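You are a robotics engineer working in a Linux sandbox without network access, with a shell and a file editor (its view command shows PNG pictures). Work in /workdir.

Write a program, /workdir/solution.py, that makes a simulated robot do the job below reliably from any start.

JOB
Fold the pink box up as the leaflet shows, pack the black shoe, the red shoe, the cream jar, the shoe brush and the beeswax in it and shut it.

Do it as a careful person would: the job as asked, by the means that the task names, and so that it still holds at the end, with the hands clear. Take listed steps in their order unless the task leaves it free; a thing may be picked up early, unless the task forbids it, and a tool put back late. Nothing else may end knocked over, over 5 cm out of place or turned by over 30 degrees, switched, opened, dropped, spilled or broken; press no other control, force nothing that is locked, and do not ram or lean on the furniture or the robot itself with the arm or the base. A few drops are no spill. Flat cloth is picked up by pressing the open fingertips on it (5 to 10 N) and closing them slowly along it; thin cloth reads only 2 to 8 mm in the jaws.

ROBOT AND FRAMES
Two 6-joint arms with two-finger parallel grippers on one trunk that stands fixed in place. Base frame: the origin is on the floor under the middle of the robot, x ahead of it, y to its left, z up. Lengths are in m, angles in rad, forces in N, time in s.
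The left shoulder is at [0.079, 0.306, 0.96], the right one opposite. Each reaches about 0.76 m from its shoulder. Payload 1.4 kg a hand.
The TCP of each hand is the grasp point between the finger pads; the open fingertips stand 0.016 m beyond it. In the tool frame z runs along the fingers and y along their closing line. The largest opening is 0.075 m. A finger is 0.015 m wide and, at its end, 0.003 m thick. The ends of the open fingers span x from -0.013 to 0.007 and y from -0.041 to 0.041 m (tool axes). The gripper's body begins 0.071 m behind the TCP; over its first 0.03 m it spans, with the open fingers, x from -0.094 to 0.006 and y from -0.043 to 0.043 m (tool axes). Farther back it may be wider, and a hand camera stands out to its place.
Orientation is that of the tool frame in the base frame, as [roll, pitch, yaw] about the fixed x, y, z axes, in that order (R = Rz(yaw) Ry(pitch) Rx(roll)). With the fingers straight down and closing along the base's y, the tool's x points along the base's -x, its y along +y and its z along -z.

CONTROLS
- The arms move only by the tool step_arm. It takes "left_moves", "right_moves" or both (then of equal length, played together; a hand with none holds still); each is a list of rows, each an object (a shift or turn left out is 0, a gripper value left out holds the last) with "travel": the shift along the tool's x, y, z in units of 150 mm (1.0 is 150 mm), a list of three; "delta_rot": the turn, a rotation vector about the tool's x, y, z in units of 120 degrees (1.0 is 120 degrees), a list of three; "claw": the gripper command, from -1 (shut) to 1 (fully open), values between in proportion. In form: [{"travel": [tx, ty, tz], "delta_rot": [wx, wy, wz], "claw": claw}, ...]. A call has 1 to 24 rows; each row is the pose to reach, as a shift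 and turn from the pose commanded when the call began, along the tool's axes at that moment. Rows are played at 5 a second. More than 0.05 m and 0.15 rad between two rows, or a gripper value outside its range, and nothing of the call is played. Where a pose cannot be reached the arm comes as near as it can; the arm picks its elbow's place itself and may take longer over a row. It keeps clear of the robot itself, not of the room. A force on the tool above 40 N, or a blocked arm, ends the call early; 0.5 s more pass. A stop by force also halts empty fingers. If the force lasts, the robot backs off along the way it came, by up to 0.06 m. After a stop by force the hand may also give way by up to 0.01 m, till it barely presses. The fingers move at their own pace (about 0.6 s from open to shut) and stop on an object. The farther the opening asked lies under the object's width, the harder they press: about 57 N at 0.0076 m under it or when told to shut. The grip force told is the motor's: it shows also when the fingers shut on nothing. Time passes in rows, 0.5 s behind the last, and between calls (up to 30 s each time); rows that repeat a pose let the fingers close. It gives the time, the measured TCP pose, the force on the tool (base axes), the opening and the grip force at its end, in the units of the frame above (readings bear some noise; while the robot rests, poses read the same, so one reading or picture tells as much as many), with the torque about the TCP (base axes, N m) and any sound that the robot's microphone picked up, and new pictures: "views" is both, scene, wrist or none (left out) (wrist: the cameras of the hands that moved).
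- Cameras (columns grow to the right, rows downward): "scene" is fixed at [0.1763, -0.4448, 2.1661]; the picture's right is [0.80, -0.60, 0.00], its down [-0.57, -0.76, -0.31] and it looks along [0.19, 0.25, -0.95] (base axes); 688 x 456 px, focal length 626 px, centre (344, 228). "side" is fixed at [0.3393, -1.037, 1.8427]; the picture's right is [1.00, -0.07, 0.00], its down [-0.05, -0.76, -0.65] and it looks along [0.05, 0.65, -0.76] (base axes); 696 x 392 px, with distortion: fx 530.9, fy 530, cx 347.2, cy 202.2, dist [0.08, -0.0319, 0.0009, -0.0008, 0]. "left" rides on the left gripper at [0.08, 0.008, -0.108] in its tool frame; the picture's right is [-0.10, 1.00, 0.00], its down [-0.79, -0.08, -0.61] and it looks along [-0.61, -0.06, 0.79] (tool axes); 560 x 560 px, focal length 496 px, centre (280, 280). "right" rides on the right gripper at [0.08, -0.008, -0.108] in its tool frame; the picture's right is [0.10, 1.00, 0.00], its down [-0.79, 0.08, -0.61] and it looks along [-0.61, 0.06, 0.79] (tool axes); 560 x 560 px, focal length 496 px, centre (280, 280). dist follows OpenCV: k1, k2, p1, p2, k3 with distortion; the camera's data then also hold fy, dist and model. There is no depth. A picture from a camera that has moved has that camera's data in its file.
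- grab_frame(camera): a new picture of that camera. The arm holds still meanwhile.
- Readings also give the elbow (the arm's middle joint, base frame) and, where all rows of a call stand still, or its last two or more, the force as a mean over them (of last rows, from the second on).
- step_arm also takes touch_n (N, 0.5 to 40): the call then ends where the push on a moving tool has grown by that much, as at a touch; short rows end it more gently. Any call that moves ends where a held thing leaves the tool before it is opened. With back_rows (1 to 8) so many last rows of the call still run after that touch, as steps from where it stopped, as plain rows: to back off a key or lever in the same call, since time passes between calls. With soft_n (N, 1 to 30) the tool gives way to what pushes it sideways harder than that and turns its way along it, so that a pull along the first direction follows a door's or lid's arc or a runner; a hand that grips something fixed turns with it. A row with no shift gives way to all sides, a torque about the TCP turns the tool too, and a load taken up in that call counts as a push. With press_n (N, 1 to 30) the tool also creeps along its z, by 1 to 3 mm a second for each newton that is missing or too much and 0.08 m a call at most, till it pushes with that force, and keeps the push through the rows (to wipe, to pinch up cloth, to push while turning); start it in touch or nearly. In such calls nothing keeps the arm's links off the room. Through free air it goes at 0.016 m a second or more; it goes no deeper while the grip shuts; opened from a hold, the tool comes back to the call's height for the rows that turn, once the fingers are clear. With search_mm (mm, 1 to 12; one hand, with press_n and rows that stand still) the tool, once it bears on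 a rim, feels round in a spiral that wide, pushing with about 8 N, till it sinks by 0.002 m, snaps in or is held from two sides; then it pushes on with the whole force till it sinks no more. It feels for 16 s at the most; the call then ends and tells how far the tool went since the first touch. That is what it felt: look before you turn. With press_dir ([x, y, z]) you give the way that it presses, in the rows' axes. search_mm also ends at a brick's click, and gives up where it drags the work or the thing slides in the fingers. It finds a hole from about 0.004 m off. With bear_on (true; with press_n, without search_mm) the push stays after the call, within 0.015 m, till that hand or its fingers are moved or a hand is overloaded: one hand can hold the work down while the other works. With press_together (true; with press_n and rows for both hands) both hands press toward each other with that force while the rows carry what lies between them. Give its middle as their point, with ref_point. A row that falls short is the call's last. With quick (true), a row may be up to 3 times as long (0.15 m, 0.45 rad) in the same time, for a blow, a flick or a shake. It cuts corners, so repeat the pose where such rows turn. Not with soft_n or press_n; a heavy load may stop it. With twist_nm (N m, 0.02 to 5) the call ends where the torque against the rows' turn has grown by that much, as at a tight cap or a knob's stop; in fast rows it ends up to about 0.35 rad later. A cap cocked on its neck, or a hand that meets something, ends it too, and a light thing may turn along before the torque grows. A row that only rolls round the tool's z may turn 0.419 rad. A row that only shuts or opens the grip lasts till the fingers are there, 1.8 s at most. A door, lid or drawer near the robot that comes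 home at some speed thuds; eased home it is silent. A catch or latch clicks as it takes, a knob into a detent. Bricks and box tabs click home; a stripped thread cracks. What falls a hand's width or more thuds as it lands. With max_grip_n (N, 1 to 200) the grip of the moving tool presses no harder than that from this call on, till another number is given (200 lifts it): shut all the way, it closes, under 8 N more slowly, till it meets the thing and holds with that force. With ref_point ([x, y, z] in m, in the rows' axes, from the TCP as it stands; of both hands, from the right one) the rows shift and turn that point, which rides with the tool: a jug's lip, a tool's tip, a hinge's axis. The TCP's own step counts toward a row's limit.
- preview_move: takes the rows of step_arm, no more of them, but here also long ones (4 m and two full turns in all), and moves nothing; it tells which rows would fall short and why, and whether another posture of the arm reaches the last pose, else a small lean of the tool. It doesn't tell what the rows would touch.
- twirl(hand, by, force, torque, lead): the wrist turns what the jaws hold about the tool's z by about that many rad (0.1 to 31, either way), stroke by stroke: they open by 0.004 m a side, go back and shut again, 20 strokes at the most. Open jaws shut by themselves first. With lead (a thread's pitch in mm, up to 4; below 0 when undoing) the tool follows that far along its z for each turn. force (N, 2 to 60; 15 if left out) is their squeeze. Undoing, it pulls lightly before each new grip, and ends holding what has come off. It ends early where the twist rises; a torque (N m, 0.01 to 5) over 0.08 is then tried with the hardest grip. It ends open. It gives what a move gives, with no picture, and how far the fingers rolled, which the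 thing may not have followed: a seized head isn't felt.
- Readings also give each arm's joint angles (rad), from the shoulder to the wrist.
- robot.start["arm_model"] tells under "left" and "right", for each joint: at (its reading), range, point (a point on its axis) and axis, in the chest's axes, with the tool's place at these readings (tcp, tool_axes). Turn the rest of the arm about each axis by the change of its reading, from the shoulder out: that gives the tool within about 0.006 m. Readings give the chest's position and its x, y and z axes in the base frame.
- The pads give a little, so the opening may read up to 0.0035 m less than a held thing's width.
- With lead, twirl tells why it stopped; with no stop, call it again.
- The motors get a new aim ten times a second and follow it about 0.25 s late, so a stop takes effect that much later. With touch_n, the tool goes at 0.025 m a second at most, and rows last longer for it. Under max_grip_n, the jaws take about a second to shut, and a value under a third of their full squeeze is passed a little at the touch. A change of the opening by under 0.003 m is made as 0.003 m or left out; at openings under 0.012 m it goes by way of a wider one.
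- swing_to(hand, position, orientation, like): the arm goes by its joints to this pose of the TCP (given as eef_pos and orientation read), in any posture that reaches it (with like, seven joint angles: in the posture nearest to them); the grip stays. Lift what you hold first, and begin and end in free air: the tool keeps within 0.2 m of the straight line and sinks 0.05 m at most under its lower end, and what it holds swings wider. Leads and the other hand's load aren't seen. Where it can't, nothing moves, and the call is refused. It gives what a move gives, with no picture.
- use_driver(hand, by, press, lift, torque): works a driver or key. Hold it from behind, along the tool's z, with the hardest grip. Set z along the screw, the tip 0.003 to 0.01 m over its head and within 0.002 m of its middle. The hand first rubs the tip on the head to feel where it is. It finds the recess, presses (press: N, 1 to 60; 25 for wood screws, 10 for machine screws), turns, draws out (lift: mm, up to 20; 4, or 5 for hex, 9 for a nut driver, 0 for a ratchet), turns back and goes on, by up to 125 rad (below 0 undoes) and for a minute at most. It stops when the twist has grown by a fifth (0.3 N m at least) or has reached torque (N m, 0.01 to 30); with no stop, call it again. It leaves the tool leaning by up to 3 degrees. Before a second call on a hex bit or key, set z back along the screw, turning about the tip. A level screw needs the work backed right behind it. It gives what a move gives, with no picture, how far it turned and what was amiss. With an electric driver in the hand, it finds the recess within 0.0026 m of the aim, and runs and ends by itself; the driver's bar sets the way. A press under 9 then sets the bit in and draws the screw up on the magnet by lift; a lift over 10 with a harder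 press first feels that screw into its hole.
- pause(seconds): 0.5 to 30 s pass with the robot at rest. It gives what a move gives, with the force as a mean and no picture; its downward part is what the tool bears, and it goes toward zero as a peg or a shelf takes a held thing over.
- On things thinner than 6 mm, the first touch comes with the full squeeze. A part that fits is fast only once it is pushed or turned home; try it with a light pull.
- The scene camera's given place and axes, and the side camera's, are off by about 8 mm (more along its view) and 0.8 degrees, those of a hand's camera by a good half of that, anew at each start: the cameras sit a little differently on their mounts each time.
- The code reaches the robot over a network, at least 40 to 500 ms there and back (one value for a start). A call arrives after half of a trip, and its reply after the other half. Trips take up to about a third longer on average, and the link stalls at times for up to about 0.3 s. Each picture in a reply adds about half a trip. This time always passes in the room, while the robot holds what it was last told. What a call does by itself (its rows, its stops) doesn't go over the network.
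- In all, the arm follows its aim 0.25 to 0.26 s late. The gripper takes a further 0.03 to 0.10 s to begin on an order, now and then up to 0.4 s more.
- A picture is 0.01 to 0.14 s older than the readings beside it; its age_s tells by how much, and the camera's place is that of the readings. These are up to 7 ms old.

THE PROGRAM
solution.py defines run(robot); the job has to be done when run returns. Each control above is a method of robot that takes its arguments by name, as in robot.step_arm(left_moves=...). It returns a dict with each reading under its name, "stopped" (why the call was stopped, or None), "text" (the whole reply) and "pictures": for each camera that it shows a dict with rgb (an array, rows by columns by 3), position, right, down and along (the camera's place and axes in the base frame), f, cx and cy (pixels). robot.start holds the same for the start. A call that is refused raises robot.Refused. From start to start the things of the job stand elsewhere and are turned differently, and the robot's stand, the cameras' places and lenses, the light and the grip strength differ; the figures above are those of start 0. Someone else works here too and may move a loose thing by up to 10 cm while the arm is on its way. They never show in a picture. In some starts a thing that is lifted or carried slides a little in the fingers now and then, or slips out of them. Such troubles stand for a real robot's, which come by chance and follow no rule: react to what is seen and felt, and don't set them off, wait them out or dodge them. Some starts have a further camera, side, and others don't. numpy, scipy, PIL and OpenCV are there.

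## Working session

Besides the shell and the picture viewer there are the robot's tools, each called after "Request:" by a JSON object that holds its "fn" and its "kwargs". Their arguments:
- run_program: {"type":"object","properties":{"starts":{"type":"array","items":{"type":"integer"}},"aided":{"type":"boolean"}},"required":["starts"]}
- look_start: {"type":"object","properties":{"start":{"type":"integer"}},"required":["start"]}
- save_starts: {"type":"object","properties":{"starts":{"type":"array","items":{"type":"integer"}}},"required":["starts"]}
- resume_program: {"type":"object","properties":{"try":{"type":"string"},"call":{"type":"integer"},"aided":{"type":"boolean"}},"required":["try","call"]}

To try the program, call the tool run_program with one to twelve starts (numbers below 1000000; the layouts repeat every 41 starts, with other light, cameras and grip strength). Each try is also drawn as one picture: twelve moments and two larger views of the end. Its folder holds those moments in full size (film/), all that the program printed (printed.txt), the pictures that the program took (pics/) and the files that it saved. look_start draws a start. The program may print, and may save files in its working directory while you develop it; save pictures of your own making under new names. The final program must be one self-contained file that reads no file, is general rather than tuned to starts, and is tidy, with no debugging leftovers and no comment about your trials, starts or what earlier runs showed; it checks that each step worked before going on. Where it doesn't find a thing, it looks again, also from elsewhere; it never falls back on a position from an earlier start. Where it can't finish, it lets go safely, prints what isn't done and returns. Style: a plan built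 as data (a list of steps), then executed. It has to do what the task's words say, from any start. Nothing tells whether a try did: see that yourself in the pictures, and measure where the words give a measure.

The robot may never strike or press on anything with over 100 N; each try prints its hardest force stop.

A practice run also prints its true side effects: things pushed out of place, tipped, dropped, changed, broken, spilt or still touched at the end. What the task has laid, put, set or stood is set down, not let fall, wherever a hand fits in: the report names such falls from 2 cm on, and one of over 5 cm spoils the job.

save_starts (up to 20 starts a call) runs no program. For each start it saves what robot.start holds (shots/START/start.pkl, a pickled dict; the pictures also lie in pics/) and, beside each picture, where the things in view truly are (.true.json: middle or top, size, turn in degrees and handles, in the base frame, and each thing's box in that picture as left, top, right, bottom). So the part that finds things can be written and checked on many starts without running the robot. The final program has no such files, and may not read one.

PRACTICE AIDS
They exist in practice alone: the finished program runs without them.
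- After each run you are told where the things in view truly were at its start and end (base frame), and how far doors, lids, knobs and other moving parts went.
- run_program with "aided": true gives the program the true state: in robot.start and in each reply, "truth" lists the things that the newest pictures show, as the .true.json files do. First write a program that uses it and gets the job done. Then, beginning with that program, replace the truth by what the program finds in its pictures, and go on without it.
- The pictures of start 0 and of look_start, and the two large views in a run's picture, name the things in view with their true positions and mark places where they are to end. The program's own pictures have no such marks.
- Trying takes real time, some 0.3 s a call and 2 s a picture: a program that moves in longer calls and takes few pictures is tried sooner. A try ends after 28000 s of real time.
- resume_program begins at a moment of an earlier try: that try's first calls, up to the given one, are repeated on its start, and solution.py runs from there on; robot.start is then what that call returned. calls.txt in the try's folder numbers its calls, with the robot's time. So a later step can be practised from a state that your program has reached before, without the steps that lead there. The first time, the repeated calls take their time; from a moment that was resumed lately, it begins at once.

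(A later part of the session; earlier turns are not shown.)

```bash
cd /workdir && sed -n '/^class Cell/,$p' src/c_arm.py; cat src/k_run.py
```

```text
class Cell:
    """The robot, its latest readings and what is known of its surroundings."""

    def __init__(self, robot):
        self.robot, self.readings = robot, robot.start
        self.world = World()
        self.near_edge, self.left_edge = 0.0, 1000.0
        self.fixtures, self.things, self.packed = NOTHING, {}, {}
        self.put_aside, self.drawn = set(), []
        self.creased, self.clicks, self.station, self.setbacks = set(), 0, self.world.box(), []
        self.arms = {hand: Arm(self, hand) for hand in HANDS}

    def inside_table(self, points):
        return np.minimum(points[..., 0] - self.near_edge, self.left_edge - points[..., 1])

    def contents(self):
        """Points on the packed things, in the box's frame."""
        return np.concatenate([NOTHING] + [apply(pose, thing_points(name)) for name, pose in self.packed.items()])

    def loose_points(self, without=None):
        return np.concatenate([NOTHING] + [apply(pose, thing_points(name)) for name, pose in self.things.items() if name != without])

    def obstacles(self, without=None):
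        """Points on all that stands on the table."""
        box = apply(self.world.box(), np.r_[surface(self.world.angles()), self.contents()])
        return np.r_[self.fixtures, box, self.loose_points(without)]

    def call(self, name, **arguments):
        reply = getattr(self.robot, name)(**arguments)
        if "left_eef_pos" in reply:
            self.readings = reply
        self.clicks += sum(line.count("click") for line in reply["text"].splitlines() if line.startswith("heard"))
        return reply

    def move(self, ways, step=25.0, turn=6.0, holding=False, **options):
        """Move one arm, or both in step, through poses. A slip from the jaws is a fault only while holding."""
        rows = {arm: [arm.goal] for arm in ways}
        for poses in zip(*ways.values()):
            ends = {arm: Pose(pose.tool, rows[arm][-1].gap if pose.gap is None else pose.gap, pose.force, pose.at)
                    for arm, pose in zip(ways, poses)}
            count = max(arm.row_count(rows[arm][-1], end, step, turn) for arm, end in ends.items())
            for arm, end in ends.items():
                rows[arm] += [rows[arm][-1].toward(end, (i + 1) / count) for i in range(count)]
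        first, count = 1, len(next(iter(rows.values())))
        while first < count:
            kept = {arm: [arm.goal] * count for arm in self.arms.values()}
            reply = self.call("step_arm", **{f"{arm.hand}_moves": arm.encode(way[first:first + 24]) for arm, way in rows.items()}, **options)
            if reply["stopped"]:
                for arm in kept:
                    arm.resume()
                row = re.search(r"stopped in row (\d+)", reply["text"])
                expect(row and "left the tool" in reply["stopped"] and not holding, f"a move was stopped ({reply['stopped']})")
                return self.move({arm: way[first + int(row[1]) - 1:] for arm, way in {**kept, **rows}.items()}, step, turn, **options)
            short = re.search(r"out of reach\D*(\d+).*short by ([\d.]+) m and ([\d.]+) rad", reply["text"])
            for arm in rows if short else ():
                arm.fell_short(int(short[1]), 1000 * float(short[2]) + 200 * float(short[3]))
            expect(not short or max(arm.astray for arm in rows) < 14, "an arm cannot follow its way")
            first += int(short[1]) if short else 24

    def look(self, camera):
        """A picture, taken when the arm that carries the camera has come to rest."""
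        arm, corners = self.arms.get(camera), np.diag([150, 150, 1])
        for _ in range(6 if arm else 0):
            before = apply(arm.read_pose(), corners)
            self.call("pause", seconds=0.5)
            if length(apply(arm.read_pose(), corners) - before).max() < 1.5:
                break
        return View(camera, self.call("grab_frame", camera=camera)["pictures"][camera], arm)


# ---------------------------------------------------------------- the plan

EASY, POOR, PATIENCE = 12.5, 4.0, 12        # scores of ways, and setbacks that one stage may have


class Fold:
    """A step that turns a crease, and maybe others along with it, to some angle at least. It may need another step first."""

    def __init__(self, name, ways, act, least, after=None, along=()):
        self.name, self.ways, self.act, self.least, self.after, self.creases = name, ways, act, least, after, (name, *along)

    def done(self, cell):
        return min(map(cell.world.angle, self.creases)) >= self.least

    def ready(self, cell):
        return self.after is None or self.after.done(cell)

    def planner(self, cell):
        return functools.partial(arrange, cell, self.ways(cell.world.angles(), self.name))

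    def perform(self, cell, ways):
        make_room(cell, Space(cell, [], [pose for way in ways for pose in way.outline()]))
        self.act(cell, self.name, *ways)
        survey(cell)
        expect(self.done(cell), f"the {self.name} did not stay folded")


class Crease(Fold):
    """A fold that keeps only if it has once been led far past its place."""

    def done(self, cell):
        return self.name in cell.creased and super().done(cell)


class Pack:
    """A step that puts a thing into the box. One that is hard to take waits for the others, or is brought nearer first."""

    def __init__(self, name):
        self.name = name

    def done(self, cell):
        return self.name in cell.packed

    def ready(self, cell):
        return self.name in cell.things

    def planner(self, cell):
        if not self.ready(cell):
            return lambda box, least: (least, [])
        drags = ways_out(cell, self.name)
        if drags:
            return lambda box, least: (EASY, drags)
        if hope_for(cell, self.name) < min(max(hope_for(cell, other) for other in cell.things), 14):
            return lambda box, least: (least, [])
        transfers = Transfers(cell, self.name, cell.obstacles(self.name))
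        without_box = Transfers(cell, self.name, np.r_[cell.fixtures, cell.loose_points(self.name)])
        inside = np.r_[surface(cell.world.angles()), cell.contents()]
        handy = transfers.easy or self.name in cell.put_aside
        nearer = functools.cache(lambda: ways_aside(cell, self.name, Space(cell, [])))

        def plan(box, least):
            goal, obstacles = slots(cell, self.name, box)[0], np.r_[cell.fixtures, apply(box, inside)]
            score, ways = transfers.best(goal, obstacles, least, 12)
            if without_box.hope > transfers.hope + 3:       # where it is now, the box is in the hand's way
                its_score, its_ways = without_box.best(goal, obstacles, score, 12)
                if its_ways and sweep(its_ways[0].arm, stack(its_ways[0].outline()), obstacles)[0].min() > 10:
                    return its_score, its_ways
            return (score, ways) if (score > EASY and not transfers.allowance) or handy or not nearer() else (EASY, nearer())

        return plan

    def perform(self, cell, ways):
        (draw_out if len(ways) == 1 else transfer)(cell, self.name, *ways)
        survey(cell)


class Calibrate:
    """A step that gives an arm its bearings, and with it the camera over the table."""

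    def __init__(self, hand):
        self.hand = hand

    def done(self, cell):
        return cell.arms[self.hand].calibrated

    def perform(self, cell):
        survey(cell, surroundings=True)
        calibrate(cell, self.hand)
        survey(cell, surroundings=True)


class Unhem:
    """A step that gets a thing out of an awkward place while the flat blank leaves room for that."""

    def __init__(self, name):
        self.name = name

    def done(self, cell):
        return not ways_out(cell, self.name)

    def perform(self, cell):
        unhem(cell, self.name)


def setbacks_at(cell, box):
    return sum((apart(box, other) < (35, 20)).all() for other in cell.setbacks)


def choose_station(cell, planners):
    """The pose of the box at which the open steps are easiest, allowing for what it takes to get it there."""
    here, points = cell.world.box(), surface(cell.world.angles(), lowest=0)[::2]
    things = [cKDTree(apply(pose, thing_points(name))) for name, pose in cell.things.items()]
    routes, best = Routes(cell), [-np.inf, None]

    def cost(box):
        way, overhang = apart(box, here), -cell.inside_table(apply(box, SLABS["base"])).min()
        in_the_way = sum(thing.query(apply(box, points), distance_upper_bound=30)[0].min() < 30 for thing in things)
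        moving = 0.15 + way[0] / 1000 + way[1] / 300 + 0.1 * in_the_way
        lid_away = max(box[0, 1], 0)
        return moving * (box is not here) + max(overhang, 0) / 300 + 0.5 * lid_away + 0.15 * setbacks_at(cell, box) ** 2

    def consider(boxes):
        for its_cost, box in sorted(zip(map(cost, boxes), boxes), key=lambda option: option[0]):
            worth, feasible = len(planners) - its_cost, False
            for step, planner in planners.items():
                if worth <= best[0]:
                    break
                score, ways = planner(box, POOR)
                worth -= 1 - min((score - POOR) / 12, 1) ** 2
                feasible |= bool(ways) and step.ready(cell)
            else:
                if feasible and worth > best[0] and (box is here or routes.to(box) is not None):
                    best[:] = worth, box

    def with_room(places):
        boxes = box_at(*places.T)
        return list(boxes[box_room(cell, boxes) > 15])

    consider([here] + with_room(grid(range(300, 501, 40), range(-120, 121, 60), range(-180, 180, 30))))
    if best[0] < 0.35:
        consider(with_room(grid(range(260, 521, 20), range(-240, 241, 40), range(-180, 180, 15))))
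    for steps in ((20, 30, 15), (10, 15, 7.5)):
        if best[1] is not None and best[1] is not here:
            consider(with_room(place_of(best[1]) + grid(*[(-each, 0, each) for each in steps])))
    expect(best[1] is not None, "there is no place for the box at which the arms can go on")
    print("== station", place_of(best[1]), "%.2f" % best[0])  #D
    return best[1]


def in_turn(cell, steps):
    steps[0].perform(cell)


def easiest_first(cell, steps):
    """Do one of a stage's open steps, after moving the box if none is easy where it is."""
    def best_here():
        options = [(*planner(cell.world.box(), 0.0), step) for step, planner in planners.items() if step.ready(cell)]
        return max(options, key=lambda option: min(option[0], EASY + 4), default=(0, [], None))

    planners, cell.station = {step: step.planner(cell) for step in steps}, cell.world.box()
    score, ways, step = best_here()
    if score < EASY or setbacks_at(cell, cell.station) > 1:
        cell.station = choose_station(cell, planners)
        bring_box(cell, cell.station)
        planners = {step: step.planner(cell) for step in steps}
        score, ways, step = best_here()
    expect(ways, "the arms cannot reach what is to be done")
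    note(step, score, ways)  #D
    step.perform(cell, ways)


LIFTS = [Fold(f"{end} side", lift_side_ways, lift_side, 25) for end in ENDS]
PLAN = [
    ("calibrate the arms", in_turn, [Calibrate(hand) for hand in HANDS]),
    ("bring the things within reach", in_turn, [Unhem(name) for name in THINGS]),
    ("fold up the sides", easiest_first, LIFTS + [Crease(lift.name, bend_side_ways, bend_side, 72, after=lift) for lift in LIFTS]),
    ("fold the four ears in", easiest_first,
     [Crease(f"{end} {which} ear", ear_ways, turn_flap, 70) for which in ("front", "back") for end in ENDS]),
    ("fold the front wall up, over and into its slots", easiest_first, [Fold("front wall", roll_ways, roll_front, 75, along=["inner wall"])]),
    ("raise the back wall with the lid", easiest_first, [Fold("back wall", raise_lid_ways, raise_lid, 20)]),
    ("fold the lid's wings in", easiest_first, [Crease(f"{end} wing", wing_ways, turn_flap, 75) for end in ENDS]),
    ("fold the lid's flap in", easiest_first, [Crease("lid flap", flap_ways, turn_flap, 45)]),
    ("pack the things", easiest_first, [Pack(name) for name in THINGS]),
    ("shut the lid", easiest_first, [Fold("lid", shut_ways, shut_lid, 80, along=["back wall"])]),
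]


def finish(cell, advance, steps):
    """Work at a stage till all its steps are seen to be done, or patience runs out. Tells which."""
    cell.setbacks, troubles = [], (Stuck, cell.robot.Refused)
    for _ in range(len(steps) + PATIENCE):
        if all(step.done(cell) for step in steps):
            break
        try:
            advance(cell, [step for step in steps if not step.done(cell)])
        except troubles as trouble:
            print("Setback:", trouble)
            cell.setbacks.append(cell.station)
            withdraw(cell)
            with contextlib.suppress(*troubles):
                survey(cell)
    return all(step.done(cell) for step in steps)


def run(robot):
    cell = Cell(robot)
    cell = begin(robot)  #D
    for index, (title, advance, steps) in enumerate(PLAN):
        if skip(cell, index, title): continue  #D
        if not finish(cell, advance, steps):
            withdraw(cell)
            print("Not done:", "; ".join(stage[0] for stage in PLAN[index:]))
            return
    print("The box is folded, packed and shut.")
```

```bash
cd /workdir && cat > ff.py <<'EOF'
import sys,re,glob,numpy as np
rows=[]
for run in sys.argv[1:]:
  for d in sorted(glob.glob(f'runs/{run}_start*')):
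    L=open(d+'/log.txt').read().split('\n'); n=0; X=[]
    for i,l in enumerate(L):
        if 'lid felt' in l: n+=1
        if n==1 and "('A'," in l:
            m=re.search(r"\('A', ([\d.]+), '([-\d.]+) ([-\d.]+)'\).*P \[\s*([-\d.]+)\s+([-\d.]+)\s+([-\d.]+)\s*\]",l)
            g=lambda k: int((re.search(k+r'(-?\d+)',l) or [0,-999])[1])
            t=180-g('BW')-g('LID')
            if t<60: X.append((float(m[1])+float(m[2])-t,np.linalg.norm([float(m[k]) for k in (4,5,6)]),t))
    if X:
        X=np.array(X); A=np.c_[np.ones(len(X)),X[:,1]-5,X[:,2]-24]; c=np.linalg.lstsq(A,X[:,0],rcond=None)[0]
        print(d[5:],'bias %.1f perN %.3f per deg %.2f'%tuple(c),'last err %.1f D %.1f true %d'%tuple(X[-1])); rows.append(np.c_[X[:,0]-X[:3,0].mean(),A[:,1:]])
R=np.concatenate(rows); c=np.linalg.lstsq(R[:,1:],R[:,0],rcond=None)[0]; print(c,(R[:,0]-R[:,1:]@c).std())
EOF
python3 ff.py 109 111; python3 ff.py 108 | tail -12
```

```text
109_start205 bias -5.1 perN 0.185 per deg -0.20 last err -1.8 D 21.7 true 23
109_start216 bias 0.6 perN 0.137 per deg -0.07 last err 3.4 D 21.1 true 14
109_start217 bias 0.3 perN 0.026 per deg -0.02 last err 1.5 D 15.9 true 7
109_start221 bias 0.3 perN 0.164 per deg 0.05 last err 1.4 D 15.7 true 7
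109_start225 bias 0.0 perN 0.067 per deg -0.07 last err 1.6 D 21.4 true 13
109_start229 bias 0.0 perN 0.025 per deg 0.01 last err 0.3 D 18.0 true 7
109_start233 bias 0.6 perN 0.044 per deg -0.11 last err 3.0 D 19.6 true 9
111_start264 bias 0.4 perN 0.132 per deg -0.13 last err 2.8 D 21.3 true 20
111_start269 bias 0.4 perN 0.153 per deg 0.02 last err 2.2 D 18.1 true 5
111_start271 bias -0.6 perN -0.016 per deg -0.12 last err 0.3 D 19.9 true 13
111_start275 bias 1.0 perN 0.169 per deg 0.02 last err 3.8 D 21.1 true 10
111_start276 bias 0.3 perN 0.119 per deg -0.03 last err 2.1 D 21.4 true 12
111_start277 bias 0.2 perN 0.003 per deg -0.28 last err 1.2 D 22.6 true 21
111_start278 bias 0.4 perN 0.173 per deg 0.06 last err 3.2 D 20.3 true 18
111_start279 bias -0.2 perN 0.078 per deg -0.13 last err 1.5 D 21.3 true 20
111_start281 bias 0.3 perN 0.226 per deg 0.04 last err 2.9 D 20.2 true 10
111_start282 bias 0.5 perN 0.078 per deg -0.11 last err 3.2 D 21.2 true 11
111_start285 bias 0.0 perN 0.087 per deg -0.10 last err 2.6 D 22.5 true 13
111_start286 bias 0.2 perN 0.088 per deg -0.17 last err 3.1 D 21.6 true 15
[0.12331396 0.00523481] 0.872661926033977
108_start127 bias -0.3 perN -0.100 per deg -0.20 last err 1.2 D 12.5 true 7
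108_start128 bias 1.1 perN -0.030 per deg -0.10 last err 1.6 D 14.6 true 9
108_start132 bias 1.2 perN 0.049 per deg -0.04 last err 1.9 D 11.5 true 8
108_start135 bias -0.2 perN 0.031 per deg -0.55 last err 3.9 D 1.9 true 17
108_start137 bias 3.5 perN -0.114 per deg -0.10 last err 4.4 D 5.6 true 6
108_start139 bias 2.5 perN -0.259 per deg -0.19 last err 7.3 D 1.7 true 15
108_start140 bias -0.7 perN 0.086 per deg -0.05 last err 1.5 D 16.8 true 13
108_start142 bias 1.6 perN 0.018 per deg -0.05 last err 2.9 D 15.4 true 11
108_start185 bias 2.0 perN -0.298 per deg -0.05 last err 3.2 D 3.0 true 8
108_start201 bias -0.1 perN -0.039 per deg -0.14 last err 1.2 D 12.6 true 8
[-0.01362556 -0.05870654] 0.9898252695594653
```

```bash
cd /workdir && for d in runs/1{07,08,09,11}_start*; do grep -h " home miss\| eased miss\|('out'" $d/log.txt | sed -E 's/(F[LRW]|B[LR]|W[LRT]|IW|S[LR])[0-9]+ ?//g; s/g[0-9.]+\/[0-9]+//' | cut -c1-130 | sed "s|^|${d#runs/} |"; done | awk '{printf "%s\n",$0}' | head -150
```

```text
107_start125   813 ('out', True) miss [-2.7  0.9 -5.8] P [-0.4  0.6 -7.9]  BW87 LID92 FLAP88
107_start125   816 home miss [-3.   1.7 -2.4] P [ -0.3  -0.9 -12.1]  BW87 LID96 FLAP84
107_start125   819 eased miss [ 0.5  0.2 -0.8] P [0.1 0.2 0. ]  BW87 LID96 FLAP84
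107_start127   804 ('out', False) miss [-1.5  3.1 -5.3] P [-0.9 -0.5 -6.9]  BW91 LID84 FLAP48
107_start127   845 ('out', True) miss [-0.5  4.7 -3.6] P [-0.7 -0.6 -7. ]  BW91 LID85 FLAP37
107_start127   848 home miss [-0.2  4.9  3.2] P [ -0.2  -0.9 -14.2]  BW91 LID86 FLAP33
107_start127   851 eased miss [ 0.7  2.8 -1.3] P [-0.  -0.1  0.2]  BW87 LID81 FLAP48
107_start129   794 ('out', True) miss [-4.5 -5.7 -9.2] P [-1.3 -0.1 -9.9]  BW87 LID96 FLAP84
107_start129   797 home miss [-1.  -8.6 -2.1] P [ -0.8   1.5 -12.2]  BW87 LID96 FLAP84
107_start129   800 eased miss [-1.  -1.2 -0.6] P [ 0.3  0.1 -0.1]  BW87 LID96 FLAP84
107_start130   763 ('out', True) miss [-2.4 -0.  -1.5] P [ 0.8  2.  -7.9]  BW86 LID86 FLAP90
107_start130   766 home miss [-0.7  1.5 -3.2] P [ -0.6  -0.2 -11.6]  BW87 LID96 FLAP84
107_start130   769 eased miss [-0.3 -0.8 -0.5] P [0.1 0.2 0. ]  BW87 LID96 FLAP84
107_start131   882 ('out', True) miss [-3.2 -2.8 -7.5] P [-0.2 -0.3 -9.2]  BW87 LID92 FLAP87
107_start131   885 home miss [-1.8 -2.3 -4.3] P [  0.3   0.1 -11. ]  BW87 LID96 FLAP84
107_start131   888 eased miss [-0.2  1.  -0.6] P [ 0.2 -0.1  0.1]  BW87 LID96 FLAP84
107_start133   1249 ('out', True) miss [-5.4  4.2 -8.7] P [ -0.4   0.6 -10.1]  BW90 LID92 FLAP88
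107_start133   1252 home miss [-1.1  4.9 -3.5] P [  0.1  -0.4 -11.5]  BW90 LID93 FLAP87
107_start133   1255 eased miss [ 0.2  0.4 -1.2] P [0.1 0.1 0.2]  BW90 LID93 FLAP87
107_start136   850 ('out', True) miss [-4.7  0.4 -9.1] P [ 0.5  1.  -9.3]  BW87 LID96 FLAP84
107_start136   853 home miss [-3.5  1.  -3.6] P [  1.2   0.4 -11.7]  BW87 LID96 FLAP84
107_start136   856 eased miss [-0.9 -0.9 -2.2] P [-0.2  0.2  0.9]  BW87 LID96 FLAP84
107_start144   973 ('out', True) miss [-1.6  1.1 -3.4] P [-0.2  1.2 -6. ]  BW86 LID89 FLAP80
107_start144   976 home miss [-1.3  1.7 -2.7] P [ -0.1   0.1 -11.9]  BW87 LID96 FLAP73
107_start144   979 eased miss [ 1.2 -0.5 -2. ] P [-0.2  0.2  0.8]  BW87 LID96 FLAP73
108_start127   868 ('out', True) miss [-2.2  2.1 -9.6] P [-1.7 -1.1 -7.3]  BW87 LID96 FLAP84
108_start127   871 home miss [ 0.2  4.  -3.1] P [ -0.4  -0.7 -11.5]  BW87 LID96 FLAP84
108_start127   874 eased miss [ 1.5 -1.1 -4.2] P [-0.1  0.3  1.6]  BW87 LID96 FLAP84
108_start128   990 ('out', True) miss [-4.   2.8 -9.2] P [-1.   0.5 -8.3]  BW87 LID96 FLAP84
108_start128   993 home miss [-2.7  4.8 -3.2] P [ -0.2  -0.1 -11.8]  BW87 LID96 FLAP84
108_start128   996 eased miss [-0.3 -0.4 -2.4] P [0.1 0.1 0.8]  BW87 LID96 FLAP84
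108_start132   839 ('out', True) miss [-2.1 -1.1 -6. ] P [-0.4 -0.3 -7.7]  BW87 LID91 FLAP88
108_start132   842 home miss [-2.1 -2.8 -3.4] P [ -0.2   0.6 -11.5]  BW87 LID96 FLAP84
108_start132   845 eased miss [-0.5  0.2 -1.1] P [-0.1  0.   0.5]  BW87 LID96 FLAP84
108_start135   924 ('out', False) miss [ 3.2 -7.9  4.8] P [ 0.7 -0.7 -1.4]  BW87 LID76 FLAP68
108_start135   939 ('out', False) miss [ 4.4 -8.9  4. ] P [-0.2  0.5  0.2]  BW86 LID79 FLAP68
108_start135   954 ('out', False) miss [ 2.6 -7.   2.3] P [ 0.1 -0.1 -0.3]  BW86 LID80 FLAP68
108_start135   968 ('out', False) miss [ 2.2 -7.3  1.6] P [-0.2  0.2 -0.1]  BW86 LID80 FLAP68
108_start137   828 ('out', True) miss [ 0.5  3.  -1.2] P [-0.3  0.3 -5.5]  BW86 LID88 FLAP89
108_start137   831 home miss [ 1.3  4.1 -3.2] P [ -0.6  -0.5 -11.4]  BW87 LID96 FLAP84
108_start137   834 eased miss [-0.2  0.4 -1. ] P [0.1 0.  0.2]  BW87 LID96 FLAP84
108_start139   777 ('out', False) miss [ 1.9 -5.1  1.5] P [ 0.5 -0.6 -1.5]  BW85 LID80 FLAP68
108_start139   795 ('out', False) miss [ 2.2 -8.   2.7] P [0.  0.1 0.3]  BW86 LID81 FLAP68
108_start139   811 ('out', False) miss [ 3.5 -8.1  3.5] P [-0.1  0.   0. ]  BW86 LID81 FLAP68
108_start139   828 ('out', False) miss [ 1.5 -4.4  1.5] P [ 0.9 -1.4 -2.2]  BW86 LID81 FLAP67
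108_start140   812 ('out', True) miss [-3.3  0.4 -7.8] P [-0.9  0.2 -8.1]  BW87 LID92 FLAP87
108_start140   815 home miss [-2.4  0.3 -4. ] P [  0.2   0.3 -11.1]  BW87 LID96 FLAP84
108_start140   818 eased miss [ 0.2 -0.8 -1.2] P [-0.2  0.2  0.4]  BW87 LID96 FLAP84
108_start142   930 ('out', True) miss [-3.8  1.3 -6.7] P [ 0.8  1.4 -9.3]  BW87 LID92 FLAP87
108_start142   933 home miss [-2.4  0.6 -3.3] P [  0.4   0.2 -11.7]  BW87 LID96 FLAP84
108_start142   936 eased miss [ 0.3 -0.2 -1.5] P [-0.1  0.2  0.5]  BW87 LID96 FLAP84
108_start185   1017 ('out', True) miss [2.8 8.2 1.4] P [-1.5 -1.6 -1.9]  BW86 LID86 FLAP90
108_start185   1020 home miss [ 1.6  7.7 -2.7] P [ -0.3  -0.6 -11.7]  BW87 LID96 FLAP84
108_start185   1023 eased miss [-0.5  2.6 -2.4] P [ 0.2 -0.   0.6]  BW87 LID96 FLAP84
108_start201   1070 ('out', True) miss [-2.5 -0.1 -8. ] P [-1.3 -0.3 -7.8]  BW87 LID93 FLAP87
108_start201   1073 home miss [-3.  -1.  -3.5] P [ -0.4  -0.2 -11.5]  BW87 LID96 FLAP84
108_start201   1076 eased miss [-0.4  1.1 -1.5] P [-0.2 -0.   0.8]  BW87 LID96 FLAP84
109_start205   933 ('out', False) miss [-3.4  5.1 -8.9] P [ -0.7   0.4 -11.9]  BW87 LID84 FLAP58
109_start205   962 ('out', True) miss [ 0.3 11.  -3.8] P [ -1.2  -1.3 -11.5]  BW86 LID85 FLAP57
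109_start205   965 home miss [ 3.4 10.8  3.8] P [ -0.4  -2.  -14.6]  BW87 LID87 FLAP43
109_start205   968 eased miss [-0.3  2.2  3.2] P [ 0.3 -0.7 -1.7]  BW82 LID68 FLAP54
109_start205   999 ('out', False) miss [-2.8  6.9 -0.3] P [  2.8   2.9 -19.5]  BW78 LID63 FLAP68
109_start205   1017 ('out', False) miss [-8.1 -0.6 -4.2] P [  3.6   4.1 -17.8]  BW62 LID66 FLAP67
109_start216   895 ('out', False) miss [ -4.1   3.9 -11.8] P [ -1.4  -0.5 -10.3]  BW87 LID96 FLAP84
109_start216   910 ('out', False) miss [ 1.5  6.6 -1. ] P [-0.8 -1.   1.1]  BW87 LID96 FLAP84
109_start216   928 ('out', False) miss [-0.   6.6 -0.9] P [-0.1 -0.5  0.4]  BW87 LID96 FLAP84
109_start216   944 ('out', False) miss [-1.5  5.3 -2.8] P [ 0.  -0.4  0.3]  BW87 LID96 FLAP84
109_start217   802 ('out', True) miss [-4.6  1.4 -9.7] P [-1.4  0.3 -9.6]  BW87 LID95 FLAP85
109_start217   805 home miss [-5.1  3.7 -2.8] P [ -0.1  -0.2 -12.1]  BW87 LID96 FLAP84
109_start217   808 eased miss [ 0.8  0.3 -1. ] P [-0.   0.1  0.2]  BW87 LID96 FLAP84
109_start221   824 ('out', True) miss [-4.1 -2.  -8.1] P [ -0.6   0.  -10. ]  BW87 LID93 FLAP86
109_start221   827 home miss [-4.  -2.2 -2.9] P [  0.1   0.6 -12. ]  BW87 LID96 FLAP84
109_start221   830 eased miss [-0.6 -0.6 -0.5] P [-0.1 -0.1  0.1]  BW87 LID96 FLAP84
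109_start225   776 ('out', True) miss [ -4.2   2.7 -10.6] P [ -0.7  -0.1 -10.3]  BW87 LID96 FLAP84
109_start225   779 home miss [-1.1  5.6 -3.1] P [  0.3  -0.1 -11.7]  BW87 LID96 FLAP84
109_start225   782 eased miss [-0.9 -0.5 -2.9] P [ 0.2 -0.2  1. ]  BW87 LID96 FLAP84
109_start229   1222 ('out', True) miss [ -6.6  -2.9 -11. ] P [ -0.8  -0.9 -11.3]  BW87 LID96 FLAP84
109_start229   1225 home miss [-6.2 -4.3 -4.5] P [  0.3   0.4 -11.2]  BW87 LID96 FLAP84
109_start229   1228 eased miss [ 0.3 -0.3 -1.2] P [ 0.  -0.1  0.3]  BW87 LID96 FLAP84
109_start233   825 ('out', True) miss [ -3.6   2.4 -10.1] P [ -1.1   0.4 -10.4]  BW88 LID95 FLAP84
109_start233   828 home miss [-2.3  4.8 -2.2] P [ -0.3  -0.4 -12. ]  BW87 LID96 FLAP84
109_start233   831 eased miss [-0.4 -0.4 -2. ] P [0.2 0.1 0.6]  BW87 LID96 FLAP84
111_start264   842 ('out', False) miss [-1.3 -3.5 -8.5] P [ -1.8  -0.4 -11.2]  BW87 LID84 FLAP56
111_start264   845 home miss [ 0.1 -4.7  2.6] P [ -0.7   0.4 -14. ]  BW91 LID85 FLAP41
111_start264   848 eased miss [-0.7 -1.   1.1] P [ 0.2  0.1 -0.7]  BW84 LID75 FLAP54
111_start269   1012 ('out', True) miss [ -4.2  -3.2 -10.2] P [ -0.4  -0.1 -10.9]  BW88 LID96 FLAP84
111_start269   1015 home miss [-3.1 -3.4 -3.7] P [  0.1   0.8 -11.3]  BW87 LID96 FLAP84
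111_start269   1018 eased miss [-0.7  0.7 -0.1] P [-0.   0.1  0.1]  BW87 LID96 FLAP84
111_start271   995 ('out', True) miss [ -1.8   6.1 -10.6] P [-2.3 -1.4 -8.3]  BW90 LID93 FLAP87
111_start271   998 home miss [ 1.4  7.2 -3.4] P [ -0.1  -0.7 -11.5]  BW90 LID93 FLAP87
111_start271   1001 eased miss [ 0.7 -1.1 -5. ] P [-0.   0.3  1.9]  BW89 LID94 FLAP86
111_start275   788 ('out', True) miss [-5.7  6.1 -9.9] P [ -0.9   0.6 -11.4]  BW88 LID96 FLAP84
111_start275   791 home miss [-1.4  9.  -3.4] P [ -0.4  -1.2 -11.7]  BW87 LID96 FLAP84
111_start275   794 eased miss [-0.1 -0.5 -1.3] P [0.1 0.1 0.4]  BW87 LID96 FLAP84
111_start276   875 ('out', True) miss [ -5.6   5.7 -10.3] P [-1.9 -0.6 -9.5]  BW87 LID96 FLAP84
111_start276   878 home miss [-3.1  9.2 -2.6] P [ -0.5  -1.5 -12.2]  BW87 LID96 FLAP84
111_start276   881 eased miss [0.1 2.1 0.1] P [-0.2 -0.2 -0.1]  BW87 LID96 FLAP84
111_start277   848 ('out', False) miss [-5.1 -1.3 -4.1] P [  1.4  -5.1 -17.7]  BW91 LID74 FLAP91
111_start277   867 ('out', False) miss [-5.3 -1.9 -6. ] P [ 0.5 -1.3 -9. ]  BW89 LID81 FLAP62
111_start277   870 home miss [-2.9 -1.   2. ] P [  1.5  -0.5 -13.9]  BW91 LID84 FLAP43
111_start277   873 eased miss [-1.5  2.9  2.3] P [ 0.3 -0.4 -1.2]  BW86 LID74 FLAP54
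111_start278   802 ('out', False) miss [-1.3  3.9 -8.1] P [ -1.5  -0.2 -10.7]  BW88 LID84 FLAP56
111_start278   805 home miss [0.1 4.5 3. ] P [ -0.1  -0.5 -14.3]  BW91 LID84 FLAP42
111_start278   808 eased miss [-0.4  0.   1.9] P [ 0.2  0.  -1.1]  BW84 LID74 FLAP55
111_start279   758 ('out', False) miss [-3.4 -2.1 -4.9] P [ -0.7  -3.2 -15.5]  BW90 LID75 FLAP93
111_start279   781 ('out', True) miss [ -6.3  -2.2 -10.5] P [ -1.2   0.2 -10.6]  BW87 LID96 FLAP84
111_start279   784 home miss [-5.3 -3.8 -3. ] P [  0.1   0.5 -11.7]  BW87 LID96 FLAP84
111_start279   787 eased miss [ 1.   0.8 -0.8] P [-0.1  0.1  0.4]  BW87 LID96 FLAP84
111_start281   850 ('out', True) miss [-3.4  3.  -9.9] P [-1.8 -0.3 -9.2]  BW88 LID96 FLAP84
111_start281   853 home miss [-2.6  4.2 -2.8] P [ -0.3  -0.3 -11.9]  BW87 LID96 FLAP84
111_start281   856 eased miss [ 0.6  0.4 -0.7] P [-0.2 -0.   0.2]  BW87 LID96 FLAP84
111_start282   898 ('out', True) miss [ -4.4   4.9 -10.2] P [ -1.2  -0.3 -10.4]  BW87 LID96 FLAP84
111_start282   901 home miss [-3.4  7.1 -2.8] P [ -0.   -0.4 -11.9]  BW87 LID96 FLAP84
111_start282   904 eased miss [ 0.2 -0.7 -1.6] P [0.2 0.1 0.4]  BW87 LID96 FLAP84
111_start285   805 ('out', True) miss [ -4.8   2.4 -10.6] P [ -0.4   0.  -10.8]  BW87 LID96 FLAP84
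111_start285   808 home miss [-3.8  3.3 -3.6] P [  0.4  -0.7 -11.6]  BW87 LID96 FLAP84
111_start285   811 eased miss [ 0.4 -0.6 -0.6] P [-0.   0.2  0.1]  BW87 LID96 FLAP84
111_start286   806 ('out', False) miss [ -6.   -3.7 -11.9] P [ -1.2  -0.2 -10.2]  BW87 LID96 FLAP84
111_start286   809 home miss [-4.3 -4.2 -3. ] P [ -0.1   0.2 -11.8]  BW87 LID96 FLAP84
111_start286   812 eased miss [ 1.5  0.3 -1.8] P [-0.  -0.1  0.6]  BW87 LID96 FLAP84
```

```bash
cd /workdir && cat > /tmp/e1.py <<'EOF'
from ed import *
f='j_shut.py'
sub(f,"- 0.19 * length(self.arm.push())","- 0.1 * length(self.arm.push())")
sub(f,"""    STAGES = ((24, 2, 56, 0.5), (24, -5, 54, 2.6), (23, -11, 52, 3.5), (21, -16, 50, 3.9))      # the lid's slope, x, z, push
    DESCENT = ((17, -16, 43, 3.9), (13, -15, 38, 3.7), (9, -14, 38, 3.2))
    BACK = 2.7
""","""    STAGES = ((24, 2, 62, 0.5), (24, -5, 58, 2.6), (23, -11, 54, 3.5), (21, -16, 51, 3.9))      # the lid's slope, x, z, push
    DESCENT = ((17, -16, 43, 3.9), (13, -15, 38, 3.7), (9, -14, 38, 3.2))
    BACK, higher = 2.7, 0.0
""")
between(f,"def lead_lid(","def feel_front(",'''def lead_lid(cell, sweep, horn, slope, x, z, push, within=2.0):
    """Bring the lid to a slope, with the force that this turns out to take, and the other hand to a place.

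    While that pushes, the lid is not eased: the box would slide.
    """
    for _ in range(5):
        down = sweep.press + 0.7 * push
        cell.move({sweep.arm: [sweep.on_lid(slope, 45, -0.3 - max(0.75 * push, 0.38 * down - 1), down)],
                   horn.arm: [horn.tip(x, z, push)]}, step=4, turn=3)
        off, at_most = sweep.feel_lid()[0] - slope, sweep.press == sweep.HARDEST
        show(("A", slope, "%.1f %.1f" % (off, down)), sweep); show("   B", horn)  #D
        off = max(off, 0) if push else off
        sweep.press = np.clip(sweep.press + np.clip(0.45 * off, -3, 3), -2, sweep.HARDEST)
        if abs(off) < within or at_most:
            return


''')
sub(f,"WALL, LID, TORQUE, GAP = 41.1, 128.1, 240.0, 50.0","WALL, LID, TORQUE, GAP, HARDEST = 41.1, 128.1, 240.0, 50.0, 18.0")
between(f,"def steer_flap_in(","def shut_lid(",'''def take_flap_down(cell, sweep, horn):
    """Tells whether the flap's edge has gone below the rim. Where it sticks high on the finger, that is slipped up under it."""
    for slips in range(3):
        if slips:
            lead_lid(cell, sweep, horn, 13, -16, horn.place()[1] + 15, 3.7, within=90)
        for stage in horn.DESCENT:
            if not horn.holds_flap():
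                return sweep.feel_lid()[0] < 12
            lead_lid(cell, sweep, horn, *stage, within=3.5)
        if sweep.feel_lid()[0] < 14.5:
            break
    return sweep.feel_lid()[0] < 16.5


def steer_flap_in(cell, sweep, horn):
    """One hand presses the lid down while the other holds its flap in. Tells whether that has gone inside."""
    stages = np.add(horn.STAGES, (0, 0, horn.higher, 0))
    sweep.reach, sweep.press = sweep.feel_lid()[1], 3.5
    lead_lid(cell, sweep, horn, 24, 22, stages[0, 2], 0, within=1.5)
    horn.arm.settle()
    for stage in stages:
        lead_lid(cell, sweep, horn, *stage)
    folded = horn.place()[0] < -9.5         # too near its crease, the flap does not give
    horn.higher += 4 if folded else -6
    if folded and take_flap_down(cell, sweep, horn):
        x, z = horn.place()
        horn.arm.move(horn.tip(x - horn.BACK, z, 1.5), horn.tip(x + 2, max(z, 52)), horn.tip(32, 75), step=5)
        show(("out", True), sweep)
        return True
    sweep.press = 3.5
    for stage in stages[::-1]:
        lead_lid(cell, sweep, horn, *stage, within=90)
    horn.arm.move(horn.tip(32, 75), step=5)
    show(("out", False), sweep)
    return False


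def press_home(sweep):
    """Press the lid right down. Tells whether it has got there, which it does not with its flap outside."""
    sweep.arm.move(sweep.on_lid(4, 20, 0, 12), sweep.on_lid(0, 0, 0, 13), sweep.on_lid(0, 0, 0, 13), step=4)
    show("home", sweep)
    if sweep.miss()[2] > 0:
        return False
    sweep.arm.cell.call("pause", seconds=5)
    sweep.arm.move(sweep.on_lid(0, 0, 0, 0.1), sweep.on_lid(16, 0, 0, 0.1), step=3)
    show("eased", sweep)
    return True


def tuck_flap(cell, sweep, horn):
    """The lid would spring open if it were let go, so it stays under the fingers till its flap is in and holds it."""
    for _ in range(5):
        with contextlib.suppress(Stuck, cell.robot.Refused):
            travel(horn.arm, horn.outline()[0])
            see_lid(cell, sweep, horn)
            print("  lid felt", sweep.feel_lid(), "mis %.1f" % sweep.misfelt, believed(cell.world), truebox())  #D
            if steer_flap_in(cell, sweep, horn):
                park(cell, horn.arm.hand)
                if press_home(sweep):
                    break
        sweep.arm.astray = horn.arm.astray = 0.0
        sweep.arm.move(sweep.on_lid(26, 45, -2, 3), step=4)
    sweep.arm.move(Pose(shift(z=50) @ sweep.arm.goal.tool), step=8)


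''')
EOF
python3 /tmp/e1.py 2>&1 || PYTHONPATH=. python3 /tmp/e1.py; cat ed.py; cat dryrun.py | head -150
```

```text
def sub(path, old, new, count=1):
    p='/workdir/src/'+path if not path.startswith('/') else path; s=open(p).read()
    assert s.count(old)>=1, (path, old[:60])
    assert count!=1 or s.count(old)==1, ('many', path, old[:60])
    open(p,'w').write(s.replace(old,new))
def between(path, a, b, new):
    p='/workdir/src/'+path; s=open(p).read(); i=s.index(a); j=s.index(b,i+1) if b else len(s)
    open(p,'w').write(s[:i]+new+s[j:])
# python3 dryrun.py N [N...]: the whole plan against an ideal robot, with the surroundings seen in saved start N
import json, pickle, sys, time, os, traceback
src = ''.join(open('/workdir/src/' + f).read() for f in sorted(os.listdir('/workdir/src')) if f.endswith('.py')) + open('/workdir/dev.py').read()
open('/tmp/dry_src.py', 'w').write(src); exec(compile(src, '/tmp/dry_src.py', 'exec'))
verbose = os.environ.get('V')
class R:
    class Refused(Exception): pass
_rp = Arm.read_pose
Arm.read_pose = lambda s: forward(s.hand, s.plan(s.goal)[0]) if hasattr(s, 'trim') else _rp(s)
Arm.gap = lambda s: max(s.goal.gap, 2) if hasattr(s, 'trim') else 75
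Arm.push = lambda s: s.goal.force
Arm.resume0 = Arm.resume
def _res(s):
    if not hasattr(s, 'trim'): s.resume0()
Arm.resume = _res
def fake(s, name, **a):
    DEV.calls += 1; s.clicks += 2 * (a.get('max_grip_n') == 15)
    for k in ('left_moves', 'right_moves'):
        last = np.eye(4)
        for m in a.get(k, []):
            p = nudge(np.r_[np.array(m['travel'])*150, np.array(m['delta_rot'])*120]); d = inverse(last) @ p; last = p
            if not (np.linalg.norm(d[:3,3]) < 50 and np.linalg.norm(turn_of(d)) < 8.59): LOG.append('ROW TOO LONG %s %s %s' % (d[:3,3], turn_of(d), [f.name for f in traceback.extract_stack()[-6:-1]]))
    return dict(stopped=None, text='')
Cell.call = fake
LOG = []
def print(*a):
    if not str(a[0]).startswith((' ', 'CHECK')): LOG.append(' '.join(map(str, a)))
def truth_world(cell, n):
    T = {t['name']: t for t in json.load(open(f'/workdir/shots/{n}/pics/000_scene.true.json'))['things']}
    cell.near_edge, cell.left_edge, leaf, _ = pickle.load(open('/workdir/v/layouts.pkl', 'rb'))[int(n) if int(n) != 37 else 1]
    b = T['pink box inside']; cell.world.state[:3] = b['top'][0] * 1000, b['top'][1] * 1000, b['yaw']
    lasts = [(cell.near_edge + x, cell.left_edge + y) for x in (135, 280) for y in (-902, -990, -1075)]
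    cell.fixtures = np.concatenate([apply(box_at(*leaf), LEAFLET)] + [apply(box_at(*l, 0), grid(range(-40, 41, 10), range(-24, 25, 8), (2, 28, 55))) for l in (lasts[:3] + lasts[4:])])
    for k in THINGS:
        t = T[k]; cell.things[k] = box_at(*(np.array(t['centre'][:2]) * 1000), t['yaw'] + (0 if t['size'][0] >= t['size'][1] else 90))
    cell.look = lambda c: None
def survey(cell, surroundings=False):
    if not len(cell.fixtures):
        truth_world(cell, R.n)
        LOG.append('near %.0f left %.0f box %s %s' % (cell.near_edge, cell.left_edge, cell.world.state[:3], {n[:3]: np.round(place_of(p)).astype(int).tolist() for n, p in cell.things.items()}))
    park(cell); take_stock(cell)
def calibrate(cell, hand):
    for p in calibration_views(cell, hand, 14)[:7]: travel(cell.arms[hand], p)
    cell.arms[hand].calibrated = True
check_box = show = checkpoint = see_lid = lambda *a: None
Sweep.feel_lid0 = Sweep.feel_lid
Sweep.feel_lid = lambda s, lean=45: (s.feel_lid0()[0] - 0.19 * length(s.arm.push()), s.feel_lid0()[1])
_shut = shut_lid
def _s(cell, *a):
    _shut(cell, *a); cell.world.set_angle('lid', 90, 1); cell.world.set_angle('back wall', 90, 1)
PLAN[-1][2][0].act = _s
find_box = lambda *a: None
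World.card_share = lambda *a: 1
look_for = lambda cell, view, name, expected: expected
def expect(c, t):
    if not c and any(k in t for k in ('no place', 'no way', 'cannot')): raise Stuck(t)
_withdraw = withdraw
def withdraw(cell):
    e = sys.exc_info()[2]
    if e: LOG.append('      at ' + ' '.join('%s:%d' % (f.name, f.lineno) for f in traceback.extract_tb(e)[2:]))
    for a in cell.arms.values(): a.load = None
    _withdraw(cell)
for n in sys.argv[1:] if __name__ == '__main__' else ():
    R.n = n; R.start = pickle.load(open(f'/workdir/shots/{n}/start.pkl', 'rb')); LOG.clear(); DEV.calls = DEV.stage = 0
    t = time.time()
    try: run(R())
    except Exception: LOG.append(traceback.format_exc())
    open(f'/workdir/v/dry_{n}.txt', 'w').write('\n'.join(LOG) + '\n')
    if verbose: _print('\n'.join(LOG))
    sc = [int(l.split('score ')[1].split()[0]) for l in LOG if l.startswith('== DO')]
    _print(n, LOG[-1][:60].strip(), '| calls', DEV.calls, 'cpu %.0f' % (time.time()-t), 'legs', sum('== leg' in l for l in LOG), 'aside', sum('== aside' in l for l in LOG), 'setbacks', sum('Setback' in l for l in LOG), 'long', sum('TOO LONG' in l for l in LOG), 'scores', *sc, flush=True)
```

```bash
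cd /workdir && cat > /tmp/e2.py <<'EOF'
from ed import *
f='j_shut.py'
between(f,"def lead_lid(","def feel_front(",'''def move_both(cell, sweep, horn, slope, x, z, push):
    """Send the lid to a slope and the other hand to a place. The hand on the lid keeps the box from sliding."""
    down = sweep.press + 0.7 * push
    cell.move({sweep.arm: [sweep.on_lid(slope, 45, -0.3 - max(0.75 * push, 0.38 * down - 1), down)],
               horn.arm: [horn.tip(x, z, push)]}, step=4, turn=3)
    show(("A", slope, "%.1f %.1f" % (sweep.feel_lid()[0] - slope, down)), sweep); show("   B", horn)  #D


def lead_lid(cell, sweep, horn, slope, x, z, push, within=2.0):
    """The same, with the force that the lid turns out to take. While the other hand pushes, that is not eased."""
    for _ in range(5):
        move_both(cell, sweep, horn, slope, x, z, push)
        off, at_most = sweep.feel_lid()[0] - slope, sweep.press == sweep.HARDEST
        off = max(off, 0) if push else off
        sweep.press = np.clip(sweep.press + np.clip(0.45 * off, -3, 3), -2, sweep.HARDEST)
        if abs(off) < within or at_most:
            return


''')
sub(f,"lead_lid(cell, sweep, horn, 13, -16, horn.place()[1] + 15, 3.7, within=90)","move_both(cell, sweep, horn, 13, -16, horn.place()[1] + 15, 3.7)")
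sub(f,"lead_lid(cell, sweep, horn, *stage, within=90)","move_both(cell, sweep, horn, *stage)")
sub('/workdir/dryrun.py',"0.19 *","0.1 *")
sub('/workdir/tk2.py',r"""\('A', (\d+), '""",r"""\('A', (?:np.float64\()?([\d.]+)\)?, '""")
sub('/workdir/tk2.py',"int(m[1])+float(m[2])","float(m[1])+float(m[2])")
sub('/workdir/ff.py',r"""\('A', ([\d.]+), '""",r"""\('A', (?:np.float64\()?([\d.]+)\)?, '""")
EOF
PYTHONPATH=. python3 /tmp/e2.py; grep -n "re.search" tk2.py | head -3; V=1 timeout 500 python3 dryrun.py 18 | tail -8; cat mk.sh
```

```text
9:                m=re.search(r'float64\(([-\d.]+)\), np.float64\(([-\d.]+)\)\) (.*)',l); b=re.search(r'BW(\d+) LID(\d+)',m[3])
13:            m=re.search(r"\('A', (?:np.float64\()?([\d.]+)\)?, '([-\d.]+) ([-\d.]+)'\).*P \[\s*([-\d.]+)\s+([-\d.]+)\s+([-\d.]+)\s*\]",l); B=L[i+1]
14:            b=re.search(r"tip \[\s*([-\d.]+)\s+([-\d.]+)\s*\] P \[\s*([-\d.]+)\s+([-\d.]+)\s+([-\d.]+)",B)
== DO cream jar score 12 at [410.   75.  142.5] Grasp r{}(0, 0, 0) c0 Grasp r{}(0, 0, 0) c4
== DO cream jar score 17 at [410.   75.  142.5] Grasp r{}(0, -30, 0) c3 Grasp r{}(0, -30, 0) c6
== STAGE 9 shut the lid
== station [410.  75.  30.] 0.47
== leg [410.   75.  142.5] [410.  75.  30.] 26 of 26 left
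== DO lid score 18 at [410.  75.  30.] Sweep l{} FrontPinch r{} Sweep l{} Sweep l{} Shoehorn r{sense1, along0, pitch-20}
The box is folded, packed and shut.
18 The box is folded, packed and shut. | calls 478 cpu 23 legs 10 aside 3 setbacks 0 long 0 scores 15 22 14 14 22 19 22 16 13 22 13 13 16 18 14 17 13 12 17 18
#!/bin/bash
# ./mk.sh X.py [checkpoint.pkl ...]
cd /workdir; cat src/*.py dev.py $(echo $1 | tr , " ") > solution.py; shift
if [ -n "$1" ]; then echo "DEV.resume = []" >> solution.py; fi
for c in "$@"; do echo "DEV.resume.append('$(base64 -w0 $c)')" >> solution.py; python3 -c "import pickle;print('$c call',pickle.load(open('$c','rb'))['calls'])"; done
python3 -m py_compile solution.py
```

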